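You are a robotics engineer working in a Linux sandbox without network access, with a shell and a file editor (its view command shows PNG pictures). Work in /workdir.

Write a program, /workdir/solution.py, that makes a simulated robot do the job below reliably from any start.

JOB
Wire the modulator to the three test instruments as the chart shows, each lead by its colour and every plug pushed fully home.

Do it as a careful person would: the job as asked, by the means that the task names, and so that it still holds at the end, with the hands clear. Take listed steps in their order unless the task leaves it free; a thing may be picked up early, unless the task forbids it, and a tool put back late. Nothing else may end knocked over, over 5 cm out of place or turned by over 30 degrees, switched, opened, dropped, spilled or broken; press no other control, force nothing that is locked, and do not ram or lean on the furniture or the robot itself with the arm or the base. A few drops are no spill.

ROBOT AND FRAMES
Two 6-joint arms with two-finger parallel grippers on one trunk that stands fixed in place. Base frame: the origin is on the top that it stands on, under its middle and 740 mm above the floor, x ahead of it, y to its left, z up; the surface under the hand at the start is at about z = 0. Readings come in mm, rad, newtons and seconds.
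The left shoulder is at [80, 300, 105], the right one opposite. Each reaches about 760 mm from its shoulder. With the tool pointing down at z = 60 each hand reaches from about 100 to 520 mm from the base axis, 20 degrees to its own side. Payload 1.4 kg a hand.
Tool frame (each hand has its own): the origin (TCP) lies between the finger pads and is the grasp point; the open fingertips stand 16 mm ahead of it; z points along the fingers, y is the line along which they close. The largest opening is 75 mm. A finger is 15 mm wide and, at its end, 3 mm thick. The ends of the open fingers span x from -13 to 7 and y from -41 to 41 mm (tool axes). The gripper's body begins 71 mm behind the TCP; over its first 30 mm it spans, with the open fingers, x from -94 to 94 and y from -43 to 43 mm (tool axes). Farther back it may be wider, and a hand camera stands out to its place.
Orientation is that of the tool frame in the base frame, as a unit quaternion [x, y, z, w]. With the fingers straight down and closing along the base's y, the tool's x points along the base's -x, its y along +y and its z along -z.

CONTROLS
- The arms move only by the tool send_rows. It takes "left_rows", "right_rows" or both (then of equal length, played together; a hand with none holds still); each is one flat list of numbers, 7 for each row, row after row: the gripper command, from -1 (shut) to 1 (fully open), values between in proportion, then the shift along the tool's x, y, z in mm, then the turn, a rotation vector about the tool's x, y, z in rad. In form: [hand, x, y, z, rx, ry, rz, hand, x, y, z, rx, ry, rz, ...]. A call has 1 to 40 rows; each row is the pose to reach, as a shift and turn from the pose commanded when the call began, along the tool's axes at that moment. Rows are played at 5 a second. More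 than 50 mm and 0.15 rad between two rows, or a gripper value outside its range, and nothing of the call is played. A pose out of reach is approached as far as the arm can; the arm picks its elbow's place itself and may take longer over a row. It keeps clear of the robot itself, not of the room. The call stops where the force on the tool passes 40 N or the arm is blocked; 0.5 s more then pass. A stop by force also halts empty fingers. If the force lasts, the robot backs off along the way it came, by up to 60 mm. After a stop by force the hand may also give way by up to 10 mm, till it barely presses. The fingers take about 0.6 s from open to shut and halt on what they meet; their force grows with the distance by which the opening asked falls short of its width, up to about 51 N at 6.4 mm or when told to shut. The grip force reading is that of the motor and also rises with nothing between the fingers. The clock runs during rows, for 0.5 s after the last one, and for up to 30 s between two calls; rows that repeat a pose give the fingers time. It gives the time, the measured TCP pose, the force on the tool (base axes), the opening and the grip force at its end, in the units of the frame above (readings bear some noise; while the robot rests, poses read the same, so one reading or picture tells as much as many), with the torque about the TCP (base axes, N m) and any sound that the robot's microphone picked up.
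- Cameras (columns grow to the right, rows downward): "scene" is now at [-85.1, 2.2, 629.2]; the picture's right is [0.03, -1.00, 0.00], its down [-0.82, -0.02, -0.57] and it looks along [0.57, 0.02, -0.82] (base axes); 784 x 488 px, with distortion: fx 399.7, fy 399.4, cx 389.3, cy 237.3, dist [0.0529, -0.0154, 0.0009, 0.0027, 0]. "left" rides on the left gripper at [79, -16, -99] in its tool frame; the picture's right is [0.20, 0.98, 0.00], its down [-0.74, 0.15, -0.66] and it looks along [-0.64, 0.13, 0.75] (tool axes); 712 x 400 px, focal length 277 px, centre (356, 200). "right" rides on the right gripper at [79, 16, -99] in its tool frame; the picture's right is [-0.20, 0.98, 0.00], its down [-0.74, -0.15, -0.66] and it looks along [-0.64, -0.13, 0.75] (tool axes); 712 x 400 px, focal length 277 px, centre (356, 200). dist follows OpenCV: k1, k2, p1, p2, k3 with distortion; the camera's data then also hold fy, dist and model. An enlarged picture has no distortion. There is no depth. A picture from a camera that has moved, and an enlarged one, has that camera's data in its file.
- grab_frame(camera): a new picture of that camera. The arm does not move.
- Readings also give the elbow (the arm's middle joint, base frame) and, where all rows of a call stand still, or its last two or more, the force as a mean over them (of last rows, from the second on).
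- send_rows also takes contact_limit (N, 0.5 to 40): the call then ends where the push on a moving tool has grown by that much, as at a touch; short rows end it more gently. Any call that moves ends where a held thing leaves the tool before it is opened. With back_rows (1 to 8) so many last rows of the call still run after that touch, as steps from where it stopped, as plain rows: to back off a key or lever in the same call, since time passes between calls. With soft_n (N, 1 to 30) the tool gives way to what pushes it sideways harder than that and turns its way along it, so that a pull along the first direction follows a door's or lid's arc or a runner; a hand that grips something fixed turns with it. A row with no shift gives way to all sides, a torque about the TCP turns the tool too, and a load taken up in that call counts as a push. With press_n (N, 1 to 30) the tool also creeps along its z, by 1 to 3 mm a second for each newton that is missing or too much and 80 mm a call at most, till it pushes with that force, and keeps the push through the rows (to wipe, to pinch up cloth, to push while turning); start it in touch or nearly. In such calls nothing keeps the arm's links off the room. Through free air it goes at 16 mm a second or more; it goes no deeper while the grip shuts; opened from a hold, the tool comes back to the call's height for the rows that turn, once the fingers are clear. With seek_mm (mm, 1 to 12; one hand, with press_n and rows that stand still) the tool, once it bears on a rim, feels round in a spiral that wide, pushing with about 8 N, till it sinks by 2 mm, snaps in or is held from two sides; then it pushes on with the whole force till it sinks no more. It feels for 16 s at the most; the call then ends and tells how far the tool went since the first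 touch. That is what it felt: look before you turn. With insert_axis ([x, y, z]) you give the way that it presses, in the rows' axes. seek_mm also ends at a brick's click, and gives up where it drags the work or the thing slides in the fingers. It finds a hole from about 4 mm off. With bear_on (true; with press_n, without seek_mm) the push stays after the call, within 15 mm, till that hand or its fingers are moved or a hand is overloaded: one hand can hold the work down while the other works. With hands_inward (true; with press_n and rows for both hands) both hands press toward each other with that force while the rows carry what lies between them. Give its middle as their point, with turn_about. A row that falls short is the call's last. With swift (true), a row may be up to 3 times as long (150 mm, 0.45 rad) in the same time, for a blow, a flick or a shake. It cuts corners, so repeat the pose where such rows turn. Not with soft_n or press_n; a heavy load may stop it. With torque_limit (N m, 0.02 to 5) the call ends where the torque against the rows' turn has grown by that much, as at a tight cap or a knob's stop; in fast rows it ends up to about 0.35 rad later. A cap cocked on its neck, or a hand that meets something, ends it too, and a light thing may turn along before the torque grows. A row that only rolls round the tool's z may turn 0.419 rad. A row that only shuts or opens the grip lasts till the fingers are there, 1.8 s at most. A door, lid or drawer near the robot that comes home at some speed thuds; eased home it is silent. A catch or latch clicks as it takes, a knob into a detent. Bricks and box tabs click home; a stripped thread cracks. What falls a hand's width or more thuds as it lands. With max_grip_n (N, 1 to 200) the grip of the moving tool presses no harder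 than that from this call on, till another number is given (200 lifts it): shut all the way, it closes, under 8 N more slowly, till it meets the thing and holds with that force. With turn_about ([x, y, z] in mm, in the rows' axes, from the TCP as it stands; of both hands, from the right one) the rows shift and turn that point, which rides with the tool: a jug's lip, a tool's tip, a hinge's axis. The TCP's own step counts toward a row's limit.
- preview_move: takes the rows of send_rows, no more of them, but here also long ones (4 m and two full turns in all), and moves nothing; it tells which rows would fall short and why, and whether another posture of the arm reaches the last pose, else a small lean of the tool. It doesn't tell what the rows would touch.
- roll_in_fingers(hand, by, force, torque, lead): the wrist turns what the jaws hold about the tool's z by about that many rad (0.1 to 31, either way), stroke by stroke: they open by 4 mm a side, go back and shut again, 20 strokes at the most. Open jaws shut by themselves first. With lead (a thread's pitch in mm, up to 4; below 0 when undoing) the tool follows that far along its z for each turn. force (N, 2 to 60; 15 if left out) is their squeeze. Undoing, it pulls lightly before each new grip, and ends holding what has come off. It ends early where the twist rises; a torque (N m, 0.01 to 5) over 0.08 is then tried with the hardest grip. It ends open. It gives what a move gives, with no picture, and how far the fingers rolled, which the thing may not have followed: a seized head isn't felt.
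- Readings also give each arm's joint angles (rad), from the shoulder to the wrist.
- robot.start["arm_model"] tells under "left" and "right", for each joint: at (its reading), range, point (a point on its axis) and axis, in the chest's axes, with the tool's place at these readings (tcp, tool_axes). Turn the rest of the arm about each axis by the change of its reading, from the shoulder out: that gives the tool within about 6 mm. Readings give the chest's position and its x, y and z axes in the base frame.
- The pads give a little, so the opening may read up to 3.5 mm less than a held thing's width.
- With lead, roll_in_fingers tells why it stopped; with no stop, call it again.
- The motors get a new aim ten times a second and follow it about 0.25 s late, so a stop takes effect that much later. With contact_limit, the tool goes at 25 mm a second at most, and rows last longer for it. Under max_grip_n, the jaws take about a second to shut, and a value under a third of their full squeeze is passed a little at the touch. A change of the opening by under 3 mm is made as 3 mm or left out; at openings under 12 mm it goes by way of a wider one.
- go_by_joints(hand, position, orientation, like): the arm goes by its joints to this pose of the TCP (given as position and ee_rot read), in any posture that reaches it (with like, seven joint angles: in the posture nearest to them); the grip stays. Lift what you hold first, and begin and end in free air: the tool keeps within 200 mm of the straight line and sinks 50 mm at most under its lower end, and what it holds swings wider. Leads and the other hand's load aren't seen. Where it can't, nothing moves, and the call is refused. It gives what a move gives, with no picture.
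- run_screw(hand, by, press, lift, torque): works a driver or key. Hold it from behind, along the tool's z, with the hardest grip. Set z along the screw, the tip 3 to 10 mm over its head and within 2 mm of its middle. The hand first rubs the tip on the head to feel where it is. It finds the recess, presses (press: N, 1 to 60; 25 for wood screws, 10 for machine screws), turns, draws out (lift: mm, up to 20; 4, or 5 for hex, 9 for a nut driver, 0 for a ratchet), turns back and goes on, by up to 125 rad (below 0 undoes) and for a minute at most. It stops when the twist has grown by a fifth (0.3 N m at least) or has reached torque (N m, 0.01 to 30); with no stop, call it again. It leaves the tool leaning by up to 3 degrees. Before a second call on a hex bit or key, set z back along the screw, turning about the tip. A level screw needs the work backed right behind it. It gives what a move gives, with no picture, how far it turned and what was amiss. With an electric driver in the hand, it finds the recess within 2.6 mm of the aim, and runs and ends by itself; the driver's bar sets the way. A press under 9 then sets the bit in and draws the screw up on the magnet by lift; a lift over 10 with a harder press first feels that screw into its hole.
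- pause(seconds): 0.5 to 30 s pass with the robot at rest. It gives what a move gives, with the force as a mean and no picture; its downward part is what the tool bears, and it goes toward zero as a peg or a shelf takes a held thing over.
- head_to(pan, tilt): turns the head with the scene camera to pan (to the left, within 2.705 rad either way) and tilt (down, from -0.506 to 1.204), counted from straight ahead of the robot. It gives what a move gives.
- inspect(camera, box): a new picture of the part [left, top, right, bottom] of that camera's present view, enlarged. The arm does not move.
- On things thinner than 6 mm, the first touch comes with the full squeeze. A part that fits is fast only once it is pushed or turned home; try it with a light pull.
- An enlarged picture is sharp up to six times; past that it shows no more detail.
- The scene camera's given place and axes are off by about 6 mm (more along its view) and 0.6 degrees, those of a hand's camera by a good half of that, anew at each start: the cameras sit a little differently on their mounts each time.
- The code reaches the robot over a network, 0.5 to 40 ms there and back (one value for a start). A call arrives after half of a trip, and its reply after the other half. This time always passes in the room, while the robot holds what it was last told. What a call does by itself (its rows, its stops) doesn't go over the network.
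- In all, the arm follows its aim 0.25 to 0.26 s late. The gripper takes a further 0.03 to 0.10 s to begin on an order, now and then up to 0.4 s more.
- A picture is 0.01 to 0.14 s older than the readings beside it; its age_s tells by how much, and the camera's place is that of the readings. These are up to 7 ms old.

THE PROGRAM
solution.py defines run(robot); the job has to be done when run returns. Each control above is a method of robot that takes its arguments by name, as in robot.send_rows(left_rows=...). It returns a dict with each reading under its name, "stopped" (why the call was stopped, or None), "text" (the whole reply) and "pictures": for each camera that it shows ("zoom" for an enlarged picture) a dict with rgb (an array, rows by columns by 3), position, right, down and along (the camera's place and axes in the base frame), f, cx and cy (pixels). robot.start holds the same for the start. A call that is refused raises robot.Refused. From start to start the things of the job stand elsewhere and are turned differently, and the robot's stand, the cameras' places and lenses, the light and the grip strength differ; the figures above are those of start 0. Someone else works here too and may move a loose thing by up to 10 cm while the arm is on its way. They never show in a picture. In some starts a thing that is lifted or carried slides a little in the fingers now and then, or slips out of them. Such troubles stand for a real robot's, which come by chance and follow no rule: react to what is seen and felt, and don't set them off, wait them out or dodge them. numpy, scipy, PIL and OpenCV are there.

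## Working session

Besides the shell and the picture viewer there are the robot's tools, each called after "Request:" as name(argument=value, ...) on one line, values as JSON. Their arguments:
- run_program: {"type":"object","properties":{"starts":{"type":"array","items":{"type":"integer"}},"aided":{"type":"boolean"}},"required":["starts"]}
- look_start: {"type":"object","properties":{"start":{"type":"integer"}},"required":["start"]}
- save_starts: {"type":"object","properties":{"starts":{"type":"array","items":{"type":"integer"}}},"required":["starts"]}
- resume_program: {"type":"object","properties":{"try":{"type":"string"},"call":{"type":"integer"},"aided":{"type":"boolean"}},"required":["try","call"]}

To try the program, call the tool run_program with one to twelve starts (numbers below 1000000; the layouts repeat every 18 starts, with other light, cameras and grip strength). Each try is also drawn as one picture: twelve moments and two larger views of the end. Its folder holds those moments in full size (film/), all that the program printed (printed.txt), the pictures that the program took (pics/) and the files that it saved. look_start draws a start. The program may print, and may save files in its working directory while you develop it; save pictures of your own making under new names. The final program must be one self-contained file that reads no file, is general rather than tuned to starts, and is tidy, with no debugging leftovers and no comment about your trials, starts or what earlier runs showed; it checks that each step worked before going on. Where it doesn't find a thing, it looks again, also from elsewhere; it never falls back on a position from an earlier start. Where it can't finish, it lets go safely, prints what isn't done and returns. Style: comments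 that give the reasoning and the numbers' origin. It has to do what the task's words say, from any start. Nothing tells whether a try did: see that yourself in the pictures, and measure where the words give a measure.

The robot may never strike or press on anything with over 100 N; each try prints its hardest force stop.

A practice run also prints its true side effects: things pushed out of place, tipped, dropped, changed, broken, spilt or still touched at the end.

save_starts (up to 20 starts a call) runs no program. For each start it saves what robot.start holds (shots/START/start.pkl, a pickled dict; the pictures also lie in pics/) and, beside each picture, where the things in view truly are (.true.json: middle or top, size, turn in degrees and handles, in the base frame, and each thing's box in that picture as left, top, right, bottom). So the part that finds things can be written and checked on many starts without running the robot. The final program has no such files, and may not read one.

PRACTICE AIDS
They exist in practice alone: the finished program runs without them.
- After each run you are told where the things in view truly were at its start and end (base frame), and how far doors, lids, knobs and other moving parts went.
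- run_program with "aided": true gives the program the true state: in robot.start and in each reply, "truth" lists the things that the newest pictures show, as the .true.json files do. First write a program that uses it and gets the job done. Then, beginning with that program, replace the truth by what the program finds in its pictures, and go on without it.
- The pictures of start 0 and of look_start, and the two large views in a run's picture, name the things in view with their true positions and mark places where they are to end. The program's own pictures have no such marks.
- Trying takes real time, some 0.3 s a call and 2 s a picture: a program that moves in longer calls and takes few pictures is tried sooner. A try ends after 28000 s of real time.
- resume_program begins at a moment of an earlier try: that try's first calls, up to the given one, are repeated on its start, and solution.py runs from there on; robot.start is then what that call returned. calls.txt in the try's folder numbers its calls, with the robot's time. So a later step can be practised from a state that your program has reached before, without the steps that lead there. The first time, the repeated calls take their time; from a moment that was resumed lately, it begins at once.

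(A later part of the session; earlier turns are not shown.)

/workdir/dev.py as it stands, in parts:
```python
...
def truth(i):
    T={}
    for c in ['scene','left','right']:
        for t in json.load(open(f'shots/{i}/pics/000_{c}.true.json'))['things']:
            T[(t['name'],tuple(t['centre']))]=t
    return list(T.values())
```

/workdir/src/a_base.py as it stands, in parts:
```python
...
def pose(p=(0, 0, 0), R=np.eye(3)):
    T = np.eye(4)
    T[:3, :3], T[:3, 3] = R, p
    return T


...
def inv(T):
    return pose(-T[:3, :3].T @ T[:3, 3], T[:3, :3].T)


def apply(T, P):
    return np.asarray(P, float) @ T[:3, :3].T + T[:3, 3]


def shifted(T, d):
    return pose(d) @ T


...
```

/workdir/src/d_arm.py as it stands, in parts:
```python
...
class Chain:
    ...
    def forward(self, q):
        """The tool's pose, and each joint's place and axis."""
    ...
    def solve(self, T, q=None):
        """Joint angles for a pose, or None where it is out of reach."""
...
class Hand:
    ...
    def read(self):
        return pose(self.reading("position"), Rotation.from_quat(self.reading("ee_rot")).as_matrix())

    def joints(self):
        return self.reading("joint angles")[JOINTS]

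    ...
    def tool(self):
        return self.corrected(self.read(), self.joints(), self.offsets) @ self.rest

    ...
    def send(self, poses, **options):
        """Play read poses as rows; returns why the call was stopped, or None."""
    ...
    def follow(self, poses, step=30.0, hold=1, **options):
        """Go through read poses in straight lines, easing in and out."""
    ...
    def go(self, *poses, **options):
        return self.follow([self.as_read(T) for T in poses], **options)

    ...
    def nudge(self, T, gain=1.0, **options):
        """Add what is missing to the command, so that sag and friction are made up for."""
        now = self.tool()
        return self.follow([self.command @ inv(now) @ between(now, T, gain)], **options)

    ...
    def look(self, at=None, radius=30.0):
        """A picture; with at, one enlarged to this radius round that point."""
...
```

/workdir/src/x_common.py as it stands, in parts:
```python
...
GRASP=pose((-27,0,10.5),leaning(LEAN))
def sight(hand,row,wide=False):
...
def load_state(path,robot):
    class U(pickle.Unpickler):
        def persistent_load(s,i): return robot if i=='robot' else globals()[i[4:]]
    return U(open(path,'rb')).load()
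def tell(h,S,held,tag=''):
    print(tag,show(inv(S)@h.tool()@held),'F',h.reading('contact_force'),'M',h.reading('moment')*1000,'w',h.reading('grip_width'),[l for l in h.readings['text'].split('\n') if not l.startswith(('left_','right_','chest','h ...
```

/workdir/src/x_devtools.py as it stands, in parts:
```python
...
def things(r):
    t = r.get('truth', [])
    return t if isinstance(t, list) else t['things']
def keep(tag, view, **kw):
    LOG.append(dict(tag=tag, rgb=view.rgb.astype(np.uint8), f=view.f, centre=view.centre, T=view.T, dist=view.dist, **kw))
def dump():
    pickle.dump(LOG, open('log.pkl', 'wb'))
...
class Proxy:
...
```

```bash
cd /workdir; cat src/c_plug.py src/d_arm.py src/x_devtools.py src/x_common.py
```

```text
# ---------------------------------------------------------------- the plugs

# Plug frame: origin in the middle of the body's front face, x along the pin, z up.
BODY_LENGTH, BODY_HALF, BODY_ROUNDING = 28.0, 7.0, 2.9


def body_corners():
    r = BODY_ROUNDING
    return np.array([(x, y, z) for x in (-r, r - BODY_LENGTH)
                     for y in (BODY_HALF - r, r - BODY_HALF) for z in (BODY_HALF - r, r - BODY_HALF)])


def plug_outline(C):
    """The silhouette of the rounded body at pose C in the camera; its bright side is the inside."""
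    eye = inv(C)[:3, 3]
    corners = body_corners()
    Q = apply(C, corners)
    hull = corners[cv2.convexHull((1000 * Q[:, :2] / Q[:, 2:]).astype(np.float32), returnPoints=False)[:, 0]]
    sides = []
    for a, b in zip(hull, np.roll(hull, -1, 0)):
        out = unit(np.cross(b - a, a - eye))
        sides.append((a, b, out * np.sign(out @ (a - corners.mean(0)))))
    rows = []
    for (a, b, out), (_, _, next_out) in zip(sides, sides[1:] + sides[:1]):
        seen_length = np.linalg.norm(np.cross(b - a, unit(a - eye)))
        for s in np.linspace(0, 1, 2 + int(seen_length / 0.6)):
            rows.append((a + s * (b - a) + BODY_ROUNDING * out, unit(b - a), -out))
        for s in (0.33, 0.67):
            n = unit(out + s * (next_out - out))
            rows.append((b + BODY_ROUNDING * n, unit(np.cross(n, b - eye)), -n))
    return tuple(np.array(rows).transpose(1, 0, 2))


def not_mat(view, sigma=1.0):
    """Red over green: low on the mat, in light or shade, and higher on a lead of any colour."""
    rgb = blur(view.rgb, sigma) + 6
    return np.minimum(np.log(rgb[..., 0] / rgb[..., 1]), 0.35)


# ---------------------------------------------------------------- the arms

JOINTS = [0, 1, 3, 4, 5, 6]     # the readings list seven joints, of which the third never moves
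FULL_OPENING = 75.0
TRAVEL_HEIGHT = 130.0           # of the TCP: the tallest case, the fingertips ahead of it and a margin


class Chain:
    """An arm's kinematics, from the robot's own description."""

    def __init__(self, model, chest):
        self.at = np.array(model["at"])[JOINTS]
        self.low, self.high = np.array(model["range"])[JOINTS].T
        self.points = apply(chest, np.array(model["point"])[JOINTS])
        self.axes = unit(np.array(model["axis"])[JOINTS]) @ chest[:3, :3].T
        self.tool = chest @ pose(model["tcp"], Rotation.from_matrix(np.array(model["tool_axes"]).T).as_matrix())

    def forward(self, q):
        """The tool's pose, and each joint's place and axis."""
        R, t, points, axes = np.eye(3), np.zeros(3), [], []
        for axis, point, angle in zip(self.axes, self.points, q - self.at):
            points.append(R @ point + t)
            axes.append(R @ axis)
            r = turn(axis * angle)
            R, t = R @ r, t + R @ (point - r @ point)
        return pose(t, R) @ self.tool, np.array(points), np.array(axes)

    def solve(self, T, q=None):
        """Joint angles for a pose, or None where it is out of reach."""
        q = self.at if q is None else q
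        for _ in range(40):
            now, points, axes = self.forward(q)
            error = np.r_[(T[:3, 3] - now[:3, 3]) / 200, cv2.Rodrigues(T[:3, :3] @ now[:3, :3].T)[0].ravel()]
            if np.abs(error).max() < 1e-3:
                return q
            J = np.r_[np.cross(axes, now[:3, 3] - points).T / 200, axes.T]
            step = J.T @ np.linalg.solve(J @ J.T + 1e-3 * np.eye(6), error)
            q = np.clip(q + step / max(1, np.abs(step).max() / 0.3), self.low, self.high)
        return None

    def slack(self, q):
        """How far the joints are from their stops."""
        return -1.0 if q is None else min((q - self.low).min(), (self.high - q).min())


class Hand:
    """One arm with its camera. Poses given to it and told by it are true ones, unless called read."""

    def __init__(self, robot, name, readings):
        self.robot, self.name, self.readings = robot, name, readings
        self.side = 1 if name == "left" else -1
        start = robot.start
        chest = pose(start["chest position"], Rotation.from_matrix(np.array(start["chest axes"]).T).as_matrix())
        self.chain = Chain(start["arm_model"][name], chest)
        self.command = self.read()
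        self.opening = FULL_OPENING
        self.mount = inv(self.read()) @ View(start["pictures"][name]).T
        self.sightings = []
        self.offsets = np.zeros(9)
        self.rest = np.eye(4)

    def reading(self, key):
        return np.array(self.readings[f"{self.name}_{key}"], float)

    def read(self):
        return pose(self.reading("position"), Rotation.from_quat(self.reading("ee_rot")).as_matrix())

    def joints(self):
        return self.reading("joint angles")[JOINTS]

    def corrected(self, read, q, offsets):
        """A read pose with the joints' zero errors and a common shift taken out."""
        return shifted(self.chain.forward(q + offsets[:6])[0] @ inv(self.chain.forward(q)[0]) @ read, offsets[6:])

    def tool(self):
        return self.corrected(self.read(), self.joints(), self.offsets) @ self.rest

    def sighted(self, true):
        """Learn from a true pose that the camera found: joint errors for everywhere, the rest for near here."""
        self.sightings.append((self.read(), self.joints(), true))

        def misfit(x):
            errors = [inv(self.corrected(read, q, x)) @ T for read, q, T in self.sightings[-40:]]
            return np.r_[np.ravel([np.r_[E[:3, 3] / 2, rotvec(E[:3, :3]) / 0.01] for E in errors]),
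                         x[:6] / 0.02, x[6:] / 8]

        self.offsets = least_squares(misfit, self.offsets, x_scale=[0.02] * 6 + [8] * 3, max_nfev=4).x
        self.rest = inv(self.corrected(self.read(), self.joints(), self.offsets)) @ true

    def as_read(self, T):
        """What the readings will say when the tool is truly at T."""
        q = self.chain.solve(T)
        q = self.joints() if q is None else q - self.offsets[:6]
        nominal = self.chain.forward(q)[0]
        error = inv(nominal) @ self.corrected(nominal, q, self.offsets) @ self.rest
        return T @ inv(error)

    def send(self, poses, **options):
        """Play read poses as rows; returns why the call was stopped, or None."""
        for first in range(0, len(poses), 40):
            rows = []
            for T in poses[first:first + 40]:
                D = inv(self.command) @ T
                rows += [2 * self.opening / FULL_OPENING - 1, *D[:3, 3], *rotvec(D[:3, :3])]
            reply = self.robot.send_rows(**{f"{self.name}_rows": [float(v) for v in rows]}, **options)
            self.readings.update(reply)
            # A row that falls short ends the call too, but is told in the text alone.
            why = reply["stopped"] or ("out of reach" if "out of reach" in reply["text"] else None)
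            self.command = self.read() if why else T
            if why:
                return why
        return None

    def follow(self, poses, step=30.0, hold=1, **options):
        """Go through read poses in straight lines, easing in and out."""
        poses = [self.command] + list(poses)
        lengths = [max(d / step, a / (0.004 * step), 1e-6) for d, a in map(gap, poses, poses[1:])]
        marks = np.r_[0, np.cumsum(lengths)]
        count = int(np.ceil(marks[-1] + min(1.5, marks[-1] / 2)))
        speed = np.minimum(1, (0.5 + np.minimum(np.arange(count), np.arange(count)[::-1])) / 1.5)
        rows = []
        for s in np.cumsum(speed) / speed.sum() * marks[-1]:
            k = min(np.searchsorted(marks, s, "right"), len(lengths)) - 1
            rows.append(between(poses[k], poses[k + 1], (s - marks[k]) / lengths[k]))
        return self.send(rows + [poses[-1]] * hold, **options)

    def go(self, *poses, **options):
        return self.follow([self.as_read(T) for T in poses], **options)

    def travel(self, goal):
        """Up, across above the instruments, and down. Across goes by the joints, so that it stays in reach."""
        ends = []
        for T in (self.command, self.as_read(goal)):
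            raised = (shifted(T, (0, 0, up)) for up in np.linspace(max(0, TRAVEL_HEIGHT - T[2, 3]), 0, 5))
            ends.append(next((q for q in map(self.chain.solve, raised) if q is not None), self.joints()))
        across = [self.chain.forward(q)[0] for q in np.linspace(*ends, 9)]
        floors = np.linspace(min(across[0][2, 3], TRAVEL_HEIGHT), min(across[-1][2, 3], TRAVEL_HEIGHT), 9)
        across = [shifted(T, (0, 0, max(0, floor - T[2, 3]))) for T, floor in zip(across, floors)]
        return self.follow(across + [self.as_read(goal)], step=35)

    def nudge(self, T, gain=1.0, **options):
        """Add what is missing to the command, so that sag and friction are made up for."""
        now = self.tool()
        return self.follow([self.command @ inv(now) @ between(now, T, gain)], **options)

    def grip(self, opening, rows=3):
        self.opening = opening
        self.send([self.command] * rows)

    def look(self, at=None, radius=30.0):
        """A picture; with at, one enlarged to this radius round that point."""
        camera = self.tool() @ self.mount
        if at is None:
            picture = self.robot.grab_frame(camera=self.name)["pictures"][self.name]
        else:
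            whole = View(self.robot.start["pictures"][self.name])
            Q = apply(inv(camera), at)
            half = np.clip(radius * whole.f[0] / max(Q[2], 30) / whole.size[1], 1 / 12, 0.5) * whole.size
            middle = np.clip(whole.pixels(Q), half, whole.size - half)
            box = [int(round(v)) for v in (*(middle - half), *(middle + half))]
            picture = self.robot.inspect(camera=self.name, box=box)["pictures"]["zoom"]
        view = View(picture)
        view.T = camera
        return view


import pickle
np.set_printoptions(suppress=True, precision=1, linewidth=200)
LOG = []
def things(r):
    t = r.get('truth', [])
    return t if isinstance(t, list) else t['things']
def keep(tag, view, **kw):
    LOG.append(dict(tag=tag, rgb=view.rgb.astype(np.uint8), f=view.f, centre=view.centre, T=view.T, dist=view.dist, **kw))
def dump():
    pickle.dump(LOG, open('log.pkl', 'wb'))
def show(T):
    return f"{T[:3,3]} {np.degrees(Rotation.from_matrix(T[:3,:3]).as_euler('xyz'))}"
class Proxy:
    def __init__(s, robot):
        s.r = robot; s.start = robot.start; s.Refused = robot.Refused; s.n = 0; s.f = open('replies.txt', 'w'); s.last = robot.start
    def __getattr__(s, name):
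        def call(**kw):
            s.n += 1
            r = getattr(s.r, name)(**kw)
            short = {k: ((len(v) // 7, np.round(v[-7:], 2).tolist()) if k.endswith('_rows') and isinstance(v, list) else v) for k, v in kw.items()}
            side = 'right' if 'left_rows' in kw else 'left' if 'right_rows' in kw else 'xxxx'
            lines = [l for l in r['text'].split('\n') if not l.startswith(('chest', 'head', side, 'left joints', 'right joints')) and 'elbow:' not in l]
            s.f.write(f"#{s.n} {name} {short} :: {' | '.join(lines)}\n"); s.f.flush(); s.last = r
            return r
        return call

LEAN=np.radians(40)
GRASP=pose((-27,0,10.5),leaning(LEAN))
def sight(hand,row,wide=False):
    v=hand.look();C=inv(v.T)@row
    guesses=[pose((0,0,dz),turn((0,0,a)))@C for a in (np.radians([-6,-4,-2,0,2,4,6]) if wide else [0]) for dz in ((-10,0,10) if wide else [0])]
    C2,good=fit_row(v,guesses,C,(.05,.05,.05,10,10,10),apply(inv(row),hand.tool()[:3,3]),40 if wide else 12)
    true=row@inv(C2)@inv(hand.mount)
    print('sight',good.sum(),show(inv(hand.tool())@true))
    if good.sum()>80: hand.sighted(true)
    keep('row',v,mount=hand.mount,true=true)

def save_state(obj):
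    import io
    class P(pickle.Pickler):
        def persistent_id(s,o): return 'robot' if isinstance(o,Proxy) else ('cls:'+o.__name__ if isinstance(o,type) and o.__name__ in globals() and o.__module__==__name__ else None)
        def reducer_override(s,o):
            if not isinstance(o,type) and type(o).__module__==__name__ and not isinstance(o,Proxy): return (type(o).__new__ if False else __import__('copyreg')._reconstructor,(type(o),object,None),o.__dict__)
            return NotImplemented
    with open('state.pkl','wb') as f: P(f).dump(obj)
def load_state(path,robot):
    class U(pickle.Unpickler):
        def persistent_load(s,i): return robot if i=='robot' else globals()[i[4:]]
    return U(open(path,'rb')).load()
def tell(h,S,held,tag=''):
    print(tag,show(inv(S)@h.tool()@held),'F',h.reading('contact_force'),'M',h.reading('moment')*1000,'w',h.reading('grip_width'),[l for l in h.readings['text'].split('\n') if not l.startswith(('left_','right_','chest','head','t:','left joints','right joints'))])
```

```bash
cd /workdir; cat src/x_exp2.py src/x_exp3.py; cat dev.py t_plug.py t_held.py mont.py kin.py t_k.py
```

```text
def run(robot):
    robot=Proxy(robot);rd=dict(robot.start);H={n:Hand(robot,n,rd) for n in('left','right')}
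    T0=things(robot.start);t=[t for t in T0 if 'tray' in t['name']][0]['centre']
    row=flat_pose(t[0]+55,t[1]-445,0)
    h=H['left']
    h.travel(pose((250,h.side*280,130),leaning(0.2)))
    v=h.look(apply(h.tool(),(5,0,8)),30);m,g=fit_mount(v,h.mount,75);h.mount=m
    for y,yaw in ((200,0),(60,-.3),(-40,.4)):
        h.go(row@flat_pose(-110,h.side*y,80,h.side*yaw)@pose(R=leaning(.6)));sight(h,row,not h.sightings)
    h.opening=30
    t=[t for t in T0 if 'yellow plug' in t['name'] and t['centre'][1]>0][0]
    P=flat_pose(*t['centre'],np.radians(t['yaw']+90))@pose((11.5,0,0));G=P@GRASP
    h.travel(shifted(G,(0,0,40)));h.go(shifted(G,(0,0,12)));h.nudge(shifted(G,(0,0,12)))
    print(h.follow([shifted(h.command,(0,0,-20))],step=3,hold=0,contact_limit=5),h.tool()[:3,3]-G[:3,3],h.reading('contact_force'))
    h.grip(0,4);print('grip',h.reading('grip_width'),h.reading('grasp_force'),h.tool()[:3,3]-G[:3,3])
    h.go(shifted(G,(0,0,40)),step=15)
    S=row@pose((0,82,38))
    h.go(S@pose((-100,0,8),turn((0,.28,0)))@GRASP,step=20)
    keep('held',h.look(apply(h.tool()@inv(GRASP),(-14,0,0)),16),name=t['name'],mount=h.mount)
    h.go(S@pose((-24,0,0))@GRASP,step=20)
    sight(h,row);h.nudge(S@pose((-24,0,0))@GRASP);sight(h,row)
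    keep('held',h.look(apply(h.tool()@inv(GRASP),(-14,0,0)),16),name=t['name'],mount=h.mount)
    r=robot.grab_frame(camera='left');print([t for t in things(r) if t['name']=='yellow plug'],show(h.tool()@inv(GRASP)))
    dump();save_state((H,row,S))

def run(robot):
    robot=Proxy(robot);H,row,S=load_state('/workdir/runs/011_start1/state.pkl',robot);h=H['left']
    held=inv(GRASP)@pose((0,0,1.2))
    def T(x,y=0,z=0): return S@pose((x,y,z))@inv(held)
    h.nudge(T(-19));tell(h,S,held);sight(h,row);h.nudge(T(-18));sight(h,row);tell(h,S,held)
    for k in range(22):
        h.follow([shifted(h.command,(2,0,0))],hold=1);tell(h,S,held,k)
        if k%4==3: keep('push',h.look(apply(h.tool()@held,(-14,0,0)),20))
        if h.reading('contact_force')[0]<-30: break
    sight(h,row);tell(h,S,held)
    r=robot.grab_frame(camera='left');print([t for t in things(r) if t['name']=='yellow plug'])
    dump()
import numpy as np, cv2, json, pickle, glob
from PIL import Image
from mont import mont
def load(png):
    c=json.load(open(png[:-4]+'.json'))
    for k in ('position','right','down','along'): c[k]=np.array(c[k],float)
    c['rgb']=np.array(Image.open(png).convert('RGB'))
    return c
def proj(c,P):
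    d=np.asarray(P,float)-c['position']
    z=d@c['along'];x=d@c['right']/z;y=d@c['down']/z
    if 'dist' in c and c['dist'] is not None:
        k1,k2,p1,p2,k3=c['dist'];r=x*x+y*y;s=1+k1*r+k2*r*r+k3*r**3
        x,y=x*s+2*p1*x*y+p2*(r+2*x*x),y*s+p1*(r+2*y*y)+2*p2*x*y
    return np.stack([x*c['f']+c['cx'],y*c.get('fy',c['f'])+c['cy']],-1)
def front(c,X,y0,y1,z0=-10,z1=100,s=3,off=.5):
    y,z=np.meshgrid(np.arange(y0,y1,-1/s),np.arange(z1,z0,-1/s))
    uv=(proj(c,np.stack([0*y+X,y,z],-1))-off).astype(np.float32)
    return cv2.remap(c['rgb'],uv[...,0],uv[...,1],cv2.INTER_CUBIC)
def truth(i):
    T={}
    for c in ['scene','left','right']:
        for t in json.load(open(f'shots/{i}/pics/000_{c}.true.json'))['things']:
            T[(t['name'],tuple(t['centre']))]=t
    return list(T.values())
exec(''.join(open(f'src/{f}.py').read() for f in('a_base','b_row','c_plug','d_arm','x_devtools')))
from mont import mont
def V(l):
    v=View(dict(rgb=l['rgb'],f=l['f'][0],fy=l['f'][1],cx=l['centre'][0],cy=l['centre'][1],position=l['T'][:3,3],right=l['T'][:3,0],down=l['T'][:3,1],along=l['T'][:3,2],dist=l['dist']));return v
def draw(v,C,good=None,outline=None):
    im=v.rgb.astype(np.uint8).copy();P=(outline or plug_outline(C))[0]
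    for k,u in enumerate(v.pixels(apply(C,P))-.5): cv2.circle(im,tuple((u*16).astype(int)),16,(0,255,255) if good is None or k>=len(good) or good[k] else (255,0,255),-1,cv2.LINE_AA,4)
    return im
if __name__=='__main__':
    L=[l for l in pickle.load(open('runs/010_start0/log.pkl','rb')) if l['tag'] in('hover2','low')]
    from dev import load
    Z=[(View(load('runs/003_start0/pics/004_zoom.png')),flat_pose(400,158,7,np.radians(56))@pose((12,0,0))),(View(load('runs/003_start0/pics/005_zoom.png')),flat_pose(360,318,7,np.radians(68))@pose((14,0,0)))]
    W=[(V(l),l['P']) for l in L]
    ims=[]
    for v,P in W+Z:
        im=not_mat(v);o=[]
        C0=inv(v.T)@P
        G=best_shifts(v,im*4,plug_outline(C0),[C0],100)[0]
        for BODY_LENGTH in (24,26,28,30):
          for BODY_ROUNDING in (1.5,2,2.5,3):
            C,good,seen=fit_outline(v,im,plug_outline,G,G,(.03,.03,.1,10,10,10),(16,10,6,4,3,2),.01,(-13,0,0))
            o.append((good.mean(),BODY_LENGTH,BODY_ROUNDING,C,good))
        o.sort(key=lambda o:-o[0]);print([(round(a[0],2),a[1],a[2]) for a in o[:4]],show(inv(P)@v.T@o[0][3]))
        _,BODY_LENGTH,BODY_ROUNDING,C,good=o[0];ims.append(draw(v,C,good))
    mont('pics/m.png',[ims[i] for i in (0,1,4,6,7)]+[np.dstack([np.clip(not_mat(W[4][0])*300+150,0,255).astype(np.uint8)]*3)],3,.7)
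exec(open('t_plug.py').read().split("if __name__")[0]+open('src/x_common.py').read())
L=[l for l in pickle.load(open('runs/011_start1/log.pkl','rb')) if l['tag']=='held']
ims=[]
for l in L:
    v=V(l);C0=inv(l['mount'])@inv(GRASP);im=not_mat(v)
    C,good,seen=fit_outline(v,im,plug_outline,C0,C0,(.02,.08,.015,3,.7,3),(30,20,12,8,5,3),.01,(-20,0,0))
    print(show(inv(C0)@C),good.mean());ims.append(draw(v,C,good)[::-1,::-1])
mont('pics/m.png',ims,2,.8)
import sys
from PIL import Image
def mont(out,files,cols=2,scale=1.0):
    ims=[Image.open(f).convert('RGB') if isinstance(f,str) else Image.fromarray(f) for f in files]
    ims=[i.resize((int(i.width*scale),int(i.height*scale)),Image.LANCZOS) for i in ims]
    w=max(i.width for i in ims);h=max(i.height for i in ims)
    W=Image.new('RGB',(w*min(cols,len(ims)),h*((len(ims)+cols-1)//cols)))
    for k,i in enumerate(ims): W.paste(i,((k%cols)*w,(k//cols)*h))
    W.save(out)
if __name__=='__main__':
    mont('pics/m.png',sys.argv[3:],int(sys.argv[1]),float(sys.argv[2]))
from dev import *
from scipy.spatial.transform import Rotation as Rot
from scipy.optimize import least_squares
DOWN=np.diag([-1.,1,-1])
def ori(yaw,pitch): return Rot.from_euler('ZY',[yaw,-pitch],degrees=True).as_matrix()@DOWN
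class K:
    def __init__(s,m,chest):
        k=[0,1,3,4,5,6];s.at=np.array(m['at'])[k];s.rng=np.array(m['range'])[k];s.pt=np.array(m['point'])[k]+chest;s.ax=np.array(m['axis'])[k];s.tcp=np.array(m['tcp'])+chest;s.R=np.array(m['tool_axes']).T
    def fk(s,q):
        R=np.eye(3);t=np.zeros(3);P=[];A=[]
        for a,p,d in zip(s.ax,s.pt,q-s.at):
            P.append(R@p+t);A.append(R@a)
            r=cv2.Rodrigues(a*d)[0];t=t+R@(p-r@p);R=R@r
        return R@s.tcp+t,R@s.R,np.array(P),np.array(A)
    def ik(s,p,R,q=None):
        q=(s.at if q is None else q).copy()
        for i in range(60):
            p1,R1,P,A=s.fk(q);e=np.r_[(p-p1)/200,cv2.Rodrigues(R@R1.T)[0].ravel()]
            if abs(e).max()<1e-3: break
            J=np.r_[np.cross(A,p1-P).T/200,A.T];d=J.T@np.linalg.solve(J@J.T+1e-3*np.eye(6),e)
            q=np.clip(q+d/max(1,abs(d).max()/.3),s.rng[:,0],s.rng[:,1])
        return q,abs(e).max()<3e-3,np.minimum(q-s.rng[:,0],s.rng[:,1]-q)
if __name__=='__main__':
    st=pickle.load(open('shots/0/start.pkl','rb'))
    k={h:K(st['arm_model'][h],np.array(st['chest position'])) for h in('left','right')}
    def tr(p,yaw,pitch):
        o=''
        for h in k:
            q,ok,m=k[h].ik(np.array(p,float),ori(yaw,pitch));o+=f"{h[0].upper()}{m.min():.1f}" if ok else ' -- '
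        return o
    for i in range(18):
        print(i,' '.join(f"{t['name'][0]}({t['centre'][0]:.0f},{t['centre'][1]:.0f}){tr([*t['centre'][:2],14],t['yaw']+90,35)}" for t in truth(i) if 'plug' in t['name']))
    for X in (350,450):
        for y in (280,200,100,0,-100,-200,-290): print(X,y,tr([X-30,y,45],0,35),tr([X-90,y,60],0,35),end=' | ')
        print()
exec(open('t_plug.py').read().split("if __name__")[0])
import re,ast
st=pickle.load(open('shots/1/start.pkl','rb'))
ch=Chain(st['arm_model']['left'],pose(st['chest position']))
R=[]
for l in open('runs/012_start1/replies.txt'):
    if 'send_rows' not in l: continue
    g=lambda k: np.array(ast.literal_eval(re.search(k+r': (\[.*?\])',l).group(1)))
    R.append((g('left_joint angles')[JOINTS],g('left_contact_force'),g('left_moment'),np.array(ast.literal_eval(re.search(r'\(\d+, (\[.*?\])',l).group(1)))))
q0=R[1][0];T0=ch.forward(q0)[0];X=[];Y=[]
for k,(q,F,M,row) in enumerate(R[2:]):
    T=shifted(T0,(2*(k+1),0,0));qc=q0.copy()
    for i in range(8):
        now,P,A=ch.forward(qc);J=np.r_[np.cross(A,now[:3,3]-P).T,A.T];qc=qc+np.linalg.solve(J,np.r_[T[:3,3]-now[:3,3],rotvec(T[:3,:3]@now[:3,:3].T)])
    now,P,A=ch.forward(q);tau=np.cross(A,now[:3,3]-P)@F/1000+A@M
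    X.append(qc-q);Y.append(-tau)
X=np.array(X);Y=np.array(Y);np.set_printoptions(precision=3)
print(X[-1],Y[-1],[np.polyfit(X[:,j],Y[:,j],1).round(2) for j in range(6)])
L=pickle.load(open('runs/012_start1/log.pkl','rb'))
mont('pics/m.png',[l['rgb'][::-1,::-1] for l in L if l['tag']=='push'][:3],3,.7)
```

View /workdir/start0/pics/000_scene.png

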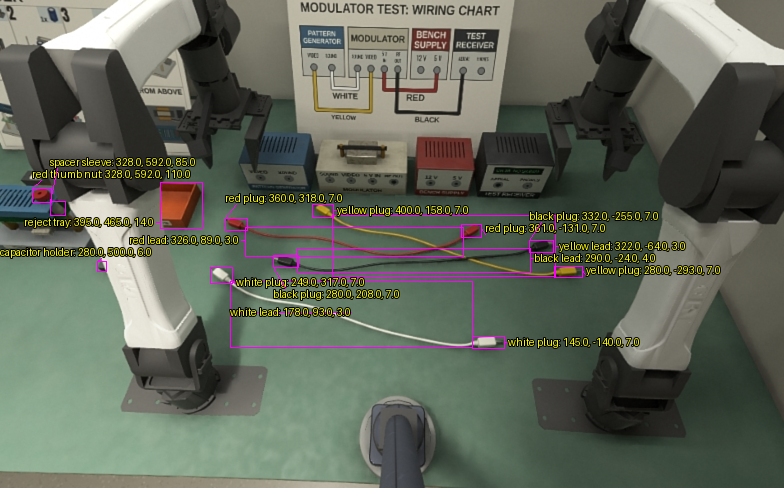

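```bash
cd /workdir; cat runs/012_start1/printed.txt | cut -c1-220; cat runs/011_start1/calls.txt | cut -c1-150; python3 -c "
from dev import *
for t in truth(1): print(t)
"
```

```text
 [-20.    1.5  -0.2] [-0.1 -0.1  0.1] F [-4.2  1.2 -0.4] M [ 10. -80.   0.] w 12.6 []
sight 265 [ 0.2 -0.   0.1] [-0.1  0.2 -0. ]
sight 270 [ 0.1  0.3 -0.2] [ 0. -0. -0.]
 [-20.1   1.4  -1.4] [0.3 0.7 0.2] F [-5.7  2.9 -0.5] M [   0. -100.   10.] w 12.6 []
0 [-19.8   1.8  -2.8] [ 0.4  1.2 -0.2] F [-3.3  1.   0.7] M [40.  0. 30.] w 12.6 []
1 [-19.5   1.8  -3.6] [ 0.5  1.4 -0.2] F [-7.3  1.1 -0.6] M [-10. -70.  70.] w 12.6 []
2 [-19.4   1.8  -4.6] [ 0.6  1.8 -0.3] F [-8.   1.8  1.1] M [-30. -70.  40.] w 12.6 []
3 [-19.2   1.7  -5.8] [ 0.5  2.3 -0.5] F [-8.3  1.   0.7] M [-10. -80.  60.] w 12.6 []
4 [-18.9   1.8  -7.2] [ 0.6  2.6 -0.6] F [-8.   0.1  1.4] M [ 10. -80.  60.] w 12.6 []
5 [-19.1   1.9  -8.1] [ 0.8  3.2 -0.8] F [-9.   1.9  1.1] M [ -20. -120.   60.] w 12.6 []
6 [-18.8   2.1  -8.7] [ 0.8  3.7 -0.9] F [-10.3   1.6   0.5] M [ 20. -60.  30.] w 12.6 []
7 [-18.8   2.6  -9.4] [ 0.8  4.  -0.9] F [-10.5   0.9   1.5] M [-40. -60.  40.] w 12.6 []
8 [-18.5   2.5 -11.3] [ 1.1  4.4 -1.1] F [-11.2   1.8   0.9] M [-30. -60.  50.] w 12.6 []
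9 [-18.4   2.7 -11.8] [ 1.1  4.9 -1.3] F [-11.1   1.7   1.3] M [-20. -60.  30.] w 12.6 []
10 [-18.3   2.3 -13.2] [ 1.3  5.3 -1.2] F [-11.6   0.8  -0.4] M [ -20. -110.   90.] w 12.6 []
11 [-18.1   2.5 -14. ] [ 1.2  5.9 -1.4] F [-13.    1.    0.7] M [-10. -70.  20.] w 12.6 []
12 [-17.8   3.  -14.6] [ 1.2  6.1 -1.5] F [-12.8   0.6   1.1] M [-40. -50.  20.] w 12.6 []
13 [-18.    3.1 -15.8] [ 1.2  6.9 -1.7] F [-13.7   1.4   2.4] M [ 10. -60.  60.] w 12.6 []
14 [-17.5   2.9 -16.7] [ 1.3  7.2 -1.7] F [-13.5   0.7   1.5] M [-40. -60.  40.] w 12.6 []
15 [-17.2   3.3 -18. ] [ 1.4  7.6 -1.8] F [-13.8   1.    2. ] M [  0. -60.  60.] w 12.6 []
16 [-17.2   3.5 -18.9] [ 1.5  8.1 -1.9] F [-14.9   0.3   1.7] M [-50. -70.  40.] w 12.6 []
17 [-17.2   3.8 -19.7] [ 1.5  8.5 -2. ] F [-16.4   1.6   1.4] M [ 10. -40. -10.] w 12.6 []
18 [-17.    3.9 -20.5] [ 1.4  9.  -2.3] F [-16.3   1.3   1.6] M [-20. -40.  40.] w 12.6 []
19 [-16.8   4.  -21.1] [ 1.7  9.5 -2.3] F [-16.4   0.9   2.5] M [-20. -60.   0.] w 12.6 []
20 [-16.6   4.3 -22. ] [ 1.6  9.7 -2.2] F [-17.3   0.9   2.6] M [  0. -40.  20.] w 12.6 []
21 [-16.5   4.2 -22.7] [ 1.8 10.2 -2.4] F [-17.2   0.9   3. ] M [-30. -30.  60.] w 12.6 []
sight 248 [ 2.  -0.7 -1.3] [0.3 0.5 0.1]
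 [-19.1   3.6 -22.8] [ 1.5 10.7 -2.6] F [-17.2   0.9   3. ] M [-30. -30.  60.] w 12.6 []
[{'name': 'yellow plug', 'centre': [425.0, 107.0, 17.0], 'size': [14.0, 14.0, 51.0], 'yaw': -92.0, 'tilt': 80, 'foot_top_z': [5.0, 28.0]}, {'name': 'yellow plug', 'centre': [334.0, -199.0, 7.0], 'size': [14.0, 14.0, 51.0
1 2.0 s send_rows
2 2.0 s inspect
3 4.1 s send_rows
4 4.2 s grab_frame
5 6.5 s send_rows
6 6.6 s grab_frame
7 9.0 s send_rows
8 9.1 s grab_frame
9 13.2 s send_rows
10 14.3 s send_rows
11 15.2 s send_rows
12 17.6 s send_rows
13 19.1 s send_rows
14 20.9 s send_rows
15 25.0 s send_rows
16 25.1 s inspect
17 27.0 s send_rows
18 27.1 s grab_frame
19 28.1 s send_rows
20 28.1 s grab_frame
21 28.3 s inspect
22 28.3 s grab_frame
{'name': 'yellow lead', 'centre': [305.0, 103.0, 3.0], 'corners': [[309.0, -108.0, 7.0], [309.0, -108.0, 7.0], [323.0, 314.0, 7.0], [323.0, 314.0, 7.0]], 'top_z': 7.0}
{'name': 'yellow plug', 'centre': [332.0, 337.0, 7.0], 'size': [14.0, 14.0, 51.0], 'yaw': -22.0, 'tilt': 90, 'foot_top_z': [0.0, 14.0]}
{'name': 'yellow plug', 'centre': [317.0, -131.0, 7.0], 'size': [14.0, 14.0, 51.0], 'yaw': -162.0, 'tilt': 90, 'foot_top_z': [0.0, 14.0]}
{'name': 'white lead', 'centre': [175.0, 120.0, 3.0], 'corners': [[188.0, 331.0, 7.0], [183.0, -91.0, 7.0], [183.0, -91.0, 7.0], [188.0, 331.0, 7.0]], 'top_z': 7.0}
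{'name': 'white plug', 'centre': [197.0, 354.0, 7.0], 'size': [14.0, 14.0, 51.0], 'yaw': -21.0, 'tilt': 90, 'foot_top_z': [0.0, 14.0]}
{'name': 'white plug', 'centre': [191.0, -114.0, 7.0], 'size': [14.0, 14.0, 51.0], 'yaw': -161.0, 'tilt': 90, 'foot_top_z': [0.0, 14.0]}
{'name': 'red lead', 'centre': [345.0, 10.0, 3.0], 'corners': [[354.0, 222.0, 7.0], [359.0, -201.0, 7.0], [359.0, -201.0, 7.0], [354.0, 222.0, 7.0]], 'top_z': 7.0}
{'name': 'red plug', 'centre': [361.0, 243.0, 7.0], 'size': [14.0, 14.0, 46.0], 'yaw': -19.0, 'tilt': 90, 'foot_top_z': [0.0, 14.0]}
{'name': 'red plug', 'centre': [366.0, -221.0, 7.0], 'size': [14.0, 14.0, 46.0], 'yaw': -159.0, 'tilt': 90, 'foot_top_z': [0.0, 14.0], 'box': [416, 0, 476, 35]}
{'name': 'black lead', 'centre': [230.0, 41.0, 3.0], 'corners': [[226.0, 252.0, 7.0], [256.0, -169.0, 7.0], [256.0, -169.0, 7.0], [226.0, 252.0, 7.0]], 'top_z': 7.0}
{'name': 'black plug', 'centre': [232.0, 273.0, 7.0], 'size': [14.0, 14.0, 46.0], 'yaw': -16.0, 'tilt': 90, 'foot_top_z': [0.0, 14.0]}
{'name': 'black plug', 'centre': [265.0, -189.0, 7.0], 'size': [14.0, 14.0, 46.0], 'yaw': -156.0, 'tilt': 90, 'foot_top_z': [0.0, 14.0]}
{'name': 'reject tray', 'centre': [395.0, 465.0, 14.0], 'size': [110.0, 90.0, 28.0], 'yaw': -90.0, 'tilt': 0, 'foot_top_z': [0.0, 28.0]}
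{'name': 'capacitor holder', 'centre': [280.0, 500.0, 6.0], 'size': [56.0, 56.0, 12.0], 'yaw': -90.0, 'tilt': 0, 'foot_top_z': [0.0, 12.0]}
{'name': 'red thumb nut', 'centre': [328.0, 592.0, 110.0], 'size': [22.0, 22.0, 14.0], 'yaw': -90.0, 'tilt': 0, 'foot_top_z': [103.0, 117.0]}
{'name': 'spacer sleeve', 'centre': [328.0, 592.0, 85.0], 'size': [15.0, 15.0, 32.0], 'yaw': -90.0, 'tilt': 0, 'foot_top_z': [69.0, 101.0]}
```

```bash
cd /workdir; cat > build.sh <<'E'
#!/bin/bash
cat src/a_base.py src/b_row.py src/c_plug.py src/d_arm.py src/x_devtools.py src/x_common.py src/$1.py > solution.py
E
chmod +x build.sh
cat > src/x_exp4.py <<'E'

def run(robot):
    robot=Proxy(robot);H,row,S=load_state('/workdir/runs/011_start1/state.pkl',robot);h=H['left']
    held=inv(GRASP)@pose((5.5,0,1.2))
    def T(x,y=0,z=0): return S@pose((x,y,z))@inv(held)
    def truth():
        r=robot.grab_frame(camera='left');print([t for t in things(r) if t['name']=='yellow plug'][0])
    h.go(T(-24));sight(h,row)
    for k in range(3): h.nudge(T(-17));tell(h,S,held)
    sight(h,row);tell(h,S,held);truth()
    ax=h.command[:3,:3].T@(h.read()@inv(h.tool())@S)[:3,0]
    print(h.send([h.command]*3,press_n=15,seek_mm=5,insert_axis=[float(a) for a in ax]));tell(h,S,held);truth()
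    keep('push',h.look(apply(h.tool()@held,(-14,0,0)),20))
    sight(h,row);tell(h,S,held)
    dump()
E
./build.sh x_exp4
```

```text
(no output)
```

Request:
resume_program(try="runs/011_start1", call=22, aided=true)

```text
start 1: the program ran to its end; ended at 38 s after 11 calls; force stops 0; side effects: yellow lead a is still touched; picture: runs/013_start1/film.png
truly, at the start (base frame, mm): yellow lead middle [305.0, 103.0, 3.0]; yellow plug middle [332.0, 337.0, 7.0], turned -22.0 degrees; yellow plug middle [317.0, -131.0, 7.0], turned -162.0 degrees; white lead middle [175.0, 120.0, 3.0]; white plug middle [197.0, 354.0, 7.0], turned -21.0 degrees; white plug middle [191.0, -114.0, 7.0], turned -161.0 degrees; red lead middle [345.0, 10.0, 3.0]; red plug middle [361.0, 243.0, 7.0], turned -19.0 degrees; red plug middle [366.0, -221.0, 7.0], turned -159.0 degrees; black lead middle [230.0, 41.0, 3.0]; black plug middle [232.0, 273.0, 7.0], turned -16.0 degrees; black plug middle [265.0, -189.0, 7.0], turned -156.0 degrees; reject tray middle [395.0, 465.0, 14.0], turned -90.0 degrees; capacitor holder middle [280.0, 500.0, 6.0], turned -90.0 degrees; red thumb nut middle [328.0, 592.0, 110.0], turned -90.0 degrees; spacer sleeve middle [328.0, 592.0, 85.0], turned -90.0 degrees
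truly, at the end (base frame, mm): yellow lead middle [286.0, -20.0, 12.0]; yellow plug middle [433.0, 104.0, 40.0], turned -91.0 degrees; yellow plug middle [333.0, -199.0, 7.0], turned -122.0 degrees; white lead middle [175.0, 120.0, 3.0]; white plug middle [197.0, 354.0, 7.0], turned -21.0 degrees; white plug middle [191.0, -114.0, 7.0], turned -161.0 degrees; red lead middle [345.0, 10.0, 3.0]; red plug middle [361.0, 243.0, 7.0], turned -19.0 degrees; red plug middle [366.0, -221.0, 7.0], turned -160.0 degrees; black lead middle [230.0, 41.0, 3.0]; black plug middle [232.0, 273.0, 7.0], turned -16.0 degrees; black plug middle [265.0, -189.0, 7.0], turned -156.0 degrees; wiring chart middle [656.0, 1.0, 133.0], turned -90.0 degrees; reject tray middle [395.0, 465.0, 14.0], turned -90.0 degrees
sight 264 [-0.6  1.8  1.1] [-0.3  0.2 -0.2]
 [-17.    1.    1.2] [-0.1 -0.   0.2] F [ 0.4 -1.8  0.3] M [10. 30. 20.] w 12.6 []
 [-16.7  -0.3   0.5] [-0.2 -0.2  0.1] F [ 0.4  0.  -0.1] M [ 20.  20. -10.] w 12.6 []
 [-16.4   0.6   0.5] [ 0.1 -0.1 -0. ] F [-0.7  0.   0.5] M [ 0.  0. 10.] w 12.6 []
sight 272 [ 0.6 -1.7 -1. ] [ 0.2 -0.1  0.1]
 [-17.5  -1.3   0.9] [ 0.  -0.1 -0.3] F [-0.7  0.   0.5] M [ 0.  0. 10.] w 12.6 []
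{'name': 'yellow plug', 'centre': [422.0, 102.0, 40.0], 'size': [14.0, 14.0, 51.0], 'yaw': -90.0, 'tilt': 91, 'foot_top_z': [32.0, 47.0]}
stopped in row 3 (left hand): it sank and bears again, or is held from two sides; the commanded pose is now the measured one
 [-5.4 -0.  -1.7] [ 0.2  4.4 -1.9] F [-1.6  0.5  0.5] M [20. 40. 30.] w 12.6 ['the left tool went since the first touch: [8.5, 1.1, 0.8]', 'stopped in row 3 (left hand): it sank and bears again, or is held from two sides; the commanded pose is now the measured one']
{'name': 'yellow plug', 'centre': [433.0, 104.0, 40.0], 'size': [14.0, 14.0, 51.0], 'yaw': -91.0, 'tilt': 91, 'foot_top_z': [32.0, 47.0]}
sight 265 [-0.2  0.1 -0.6] [ 0.1 -0.  -0.1]
 [-5.6  0.  -1. ] [ 0.1  4.4 -1.8] F [-1.6  0.5  0.5] M [20. 40. 30.] w 12.6 ['the left tool went since the first touch: [8.5, 1.1, 0.8]', 'stopped in row 3 (left hand): it sank and bears again, or is held from two sides; the commanded pose is now the measured one']
```

```bash
cd /workdir; cat > src/x_exp4.py <<'E'

STIFF=np.array([260,220,220,15.6,13.6,10.])
def wound(h,T,F,tip):
    q=h.chain.solve(T,h.joints());now,P,A=h.chain.forward(q)
    tau=np.cross(A,apply(now,tip)-P)@F/1000
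    return h.chain.forward(q+tau/STIFF)[0]@inv(now)@T
def run(robot):
    robot=Proxy(robot);H,row,S=load_state('/workdir/runs/011_start1/state.pkl',robot);h=H['left']
    held=inv(GRASP)@pose((5.5,0,1.2))
    def T(x,y=0,z=0): return S@pose((x,y,z))@inv(held)
    def truth():
        r=robot.grab_frame(camera='left');print([t for t in things(r) if t['name']=='yellow plug'][0])
    h.go(T(-24));sight(h,row)
    for k in range(3): h.nudge(T(-17));tell(h,S,held)
    sight(h,row);tell(h,S,held);truth()
    free=h.command.copy();fr=h.read()
    ax=h.command[:3,:3].T@(h.read()@inv(h.tool())@S)[:3,0]
    print(h.send([h.command]*3,press_n=9,seek_mm=5,insert_axis=[float(a) for a in ax]));tell(h,S,held);truth()
    keep('push',h.look(apply(h.tool()@held,(-14,0,0)),20))
    X=(h.read()@inv(h.tool())@S)[:3,0]
    d=h.read()[:3,3]-fr[:3,3];base=shifted(free,d)
    for F in (0,4,8,12,16,20,24,28,32):
        print(h.follow([wound(h,base,X*F,apply(held,(14,0,0)))],step=15));tell(h,S,held,F);truth()
    keep('push',h.look(apply(h.tool()@held,(-14,0,0)),20))
    h.follow([shifted(free,h.read()[:3,3]-fr[:3,3])],step=15);tell(h,S,held,'relax');truth()
    keep('push',h.look(apply(h.tool()@held,(-14,0,0)),20))
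    sight(h,row);tell(h,S,held)
    base=h.command
    for F in (-3,-6,-9,-12,-15):
        print(h.follow([wound(h,base,X*F,apply(held,(14,0,0)))],step=15));tell(h,S,held,F);truth()
    dump()
E
./build.sh x_exp4
```

```text
(no output)
```

Request:
resume_program(try="runs/011_start1", call=22, aided=true)

```text
start 1: the program ran to its end; ended at 58 s after 43 calls; force stops 0; side effects: yellow lead a is still touched; picture: runs/014_start1/film.png
truly, at the start (base frame, mm): yellow lead middle [305.0, 103.0, 3.0]; yellow plug middle [332.0, 337.0, 7.0], turned -22.0 degrees; yellow plug middle [317.0, -131.0, 7.0], turned -162.0 degrees; white lead middle [175.0, 120.0, 3.0]; white plug middle [197.0, 354.0, 7.0], turned -21.0 degrees; white plug middle [191.0, -114.0, 7.0], turned -161.0 degrees; red lead middle [345.0, 10.0, 3.0]; red plug middle [361.0, 243.0, 7.0], turned -19.0 degrees; red plug middle [366.0, -221.0, 7.0], turned -159.0 degrees; black lead middle [230.0, 41.0, 3.0]; black plug middle [232.0, 273.0, 7.0], turned -16.0 degrees; black plug middle [265.0, -189.0, 7.0], turned -156.0 degrees; reject tray middle [395.0, 465.0, 14.0], turned -90.0 degrees; capacitor holder middle [280.0, 500.0, 6.0], turned -90.0 degrees; red thumb nut middle [328.0, 592.0, 110.0], turned -90.0 degrees; spacer sleeve middle [328.0, 592.0, 85.0], turned -90.0 degrees
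truly, at the end (base frame, mm): yellow lead middle [289.0, -20.0, 14.0]; yellow plug middle [438.0, 103.0, 41.0], turned -91.0 degrees; yellow plug middle [333.0, -199.0, 7.0], turned -122.0 degrees; white lead middle [175.0, 120.0, 3.0]; white plug middle [197.0, 354.0, 7.0], turned -21.0 degrees; white plug middle [191.0, -114.0, 7.0], turned -161.0 degrees; red lead middle [345.0, 10.0, 3.0]; red plug middle [361.0, 243.0, 7.0], turned -19.0 degrees; red plug middle [366.0, -221.0, 7.0], turned -160.0 degrees; black lead middle [230.0, 41.0, 3.0]; black plug middle [232.0, 273.0, 7.0], turned -16.0 degrees; black plug middle [265.0, -189.0, 7.0], turned -156.0 degrees; wiring chart middle [656.0, 1.0, 133.0], turned -90.0 degrees; reject tray middle [395.0, 465.0, 14.0], turned -90.0 degrees
': -90.0, 'tilt': 94, 'foot_top_z': [30.0, 47.0]}
None
20 [-1.7  1.1  1.8] [-0.3 -0.3 -0. ] F [-16.   -2.9  -3.8] M [-10. 150.   0.] w 12.6 []
{'name': 'yellow plug', 'centre': [433.0, 103.0, 38.0], 'size': [14.0, 14.0, 51.0], 'yaw': -90.0, 'tilt': 94, 'foot_top_z': [30.0, 47.0]}
None
24 [-1.2  1.3  2.9] [-0.4 -0.5  0.1] F [-12.8  -5.3  -3. ] M [ -20.  500. -140.] w 12.6 []
{'name': 'yellow plug', 'centre': [433.0, 103.0, 39.0], 'size': [14.0, 14.0, 51.0], 'yaw': -90.0, 'tilt': 94, 'foot_top_z': [30.0, 47.0]}
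None
28 [-0.2  1.3  3.2] [-0.5 -0.5  0.3] F [-21.4   1.5  -9.2] M [-180.  600. -150.] w 12.6 []
{'name': 'yellow plug', 'centre': [433.0, 103.0, 39.0], 'size': [14.0, 14.0, 51.0], 'yaw': -90.0, 'tilt': 94, 'foot_top_z': [30.0, 47.0]}
None
32 [5.9 1.8 7.5] [-0.9 -1.9  0.9] F [-20.8  -4.7  -6. ] M [-160.  340. -130.] w 12.6 ['heard: snap']
{'name': 'yellow plug', 'centre': [438.0, 103.0, 40.0], 'size': [14.0, 14.0, 51.0], 'yaw': -90.0, 'tilt': 89, 'foot_top_z': [33.0, 48.0]}
relax [ 0.3 -0.2  3. ] [-0.8  1.2 -0.4] F [-6.3  2.3  0.5] M [-120. -160.  -30.] w 12.6 []
{'name': 'yellow plug', 'centre': [438.0, 103.0, 41.0], 'size': [14.0, 14.0, 51.0], 'yaw': -90.0, 'tilt': 86, 'foot_top_z': [33.0, 50.0]}
sight 253 [ 0.2  0.2 -0.4] [-0.   0.1 -0. ]
 [-0.1  0.   3.2] [-0.8  1.4 -0.3] F [-6.3  2.3  0.5] M [-120. -160.  -30.] w 12.6 []
None
-3 [-0.6  0.2  2.9] [-0.6  1.6 -0.6] F [-2.  -0.5  1.1] M [  60. -200.  100.] w 12.6 []
{'name': 'yellow plug', 'centre': [438.0, 103.0, 41.0], 'size': [14.0, 14.0, 51.0], 'yaw': -90.0, 'tilt': 86, 'foot_top_z': [33.0, 50.0]}
None
-6 [-1.6 -0.9  2.1] [-0.6  1.6 -0.9] F [ 1.7 -2.   3.2] M [  50. -230.   70.] w 12.6 []
{'name': 'yellow plug', 'centre': [438.0, 103.0, 41.0], 'size': [14.0, 14.0, 51.0], 'yaw': -90.0, 'tilt': 86, 'foot_top_z': [33.0, 50.0]}
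None
-9 [-3.1 -2.7  1.5] [-0.6  1.8 -1.1] F [0.1 1.2 3.6] M [ -50. -250.   30.] w 12.6 []
{'name': 'yellow plug', 'centre': [438.0, 103.0, 41.0], 'size': [14.0, 14.0, 51.0], 'yaw': -90.0, 'tilt': 87, 'foot_top_z': [33.0, 50.0]}
None
-12 [-4.7 -2.   0.6] [-0.4  2.2 -1.2] F [1.9 1.7 2.6] M [ -20. -300.   30.] w 12.6 []
{'name': 'yellow plug', 'centre': [438.0, 103.0, 41.0], 'size': [14.0, 14.0, 51.0], 'yaw': -90.0, 'tilt': 87, 'foot_top_z': [33.0, 50.0]}
None
-15 [-5.4 -2.2 -0.1] [-0.4  2.3 -1.5] F [4.5 1.3 1.8] M [   0. -320.  130.] w 12.6 []
{'name': 'yellow plug', 'centre': [438.0, 103.0, 41.0], 'size': [14.0, 14.0, 51.0], 'yaw': -91.0, 'tilt': 87, 'foot_top_z': [33.0, 50.0]}
```

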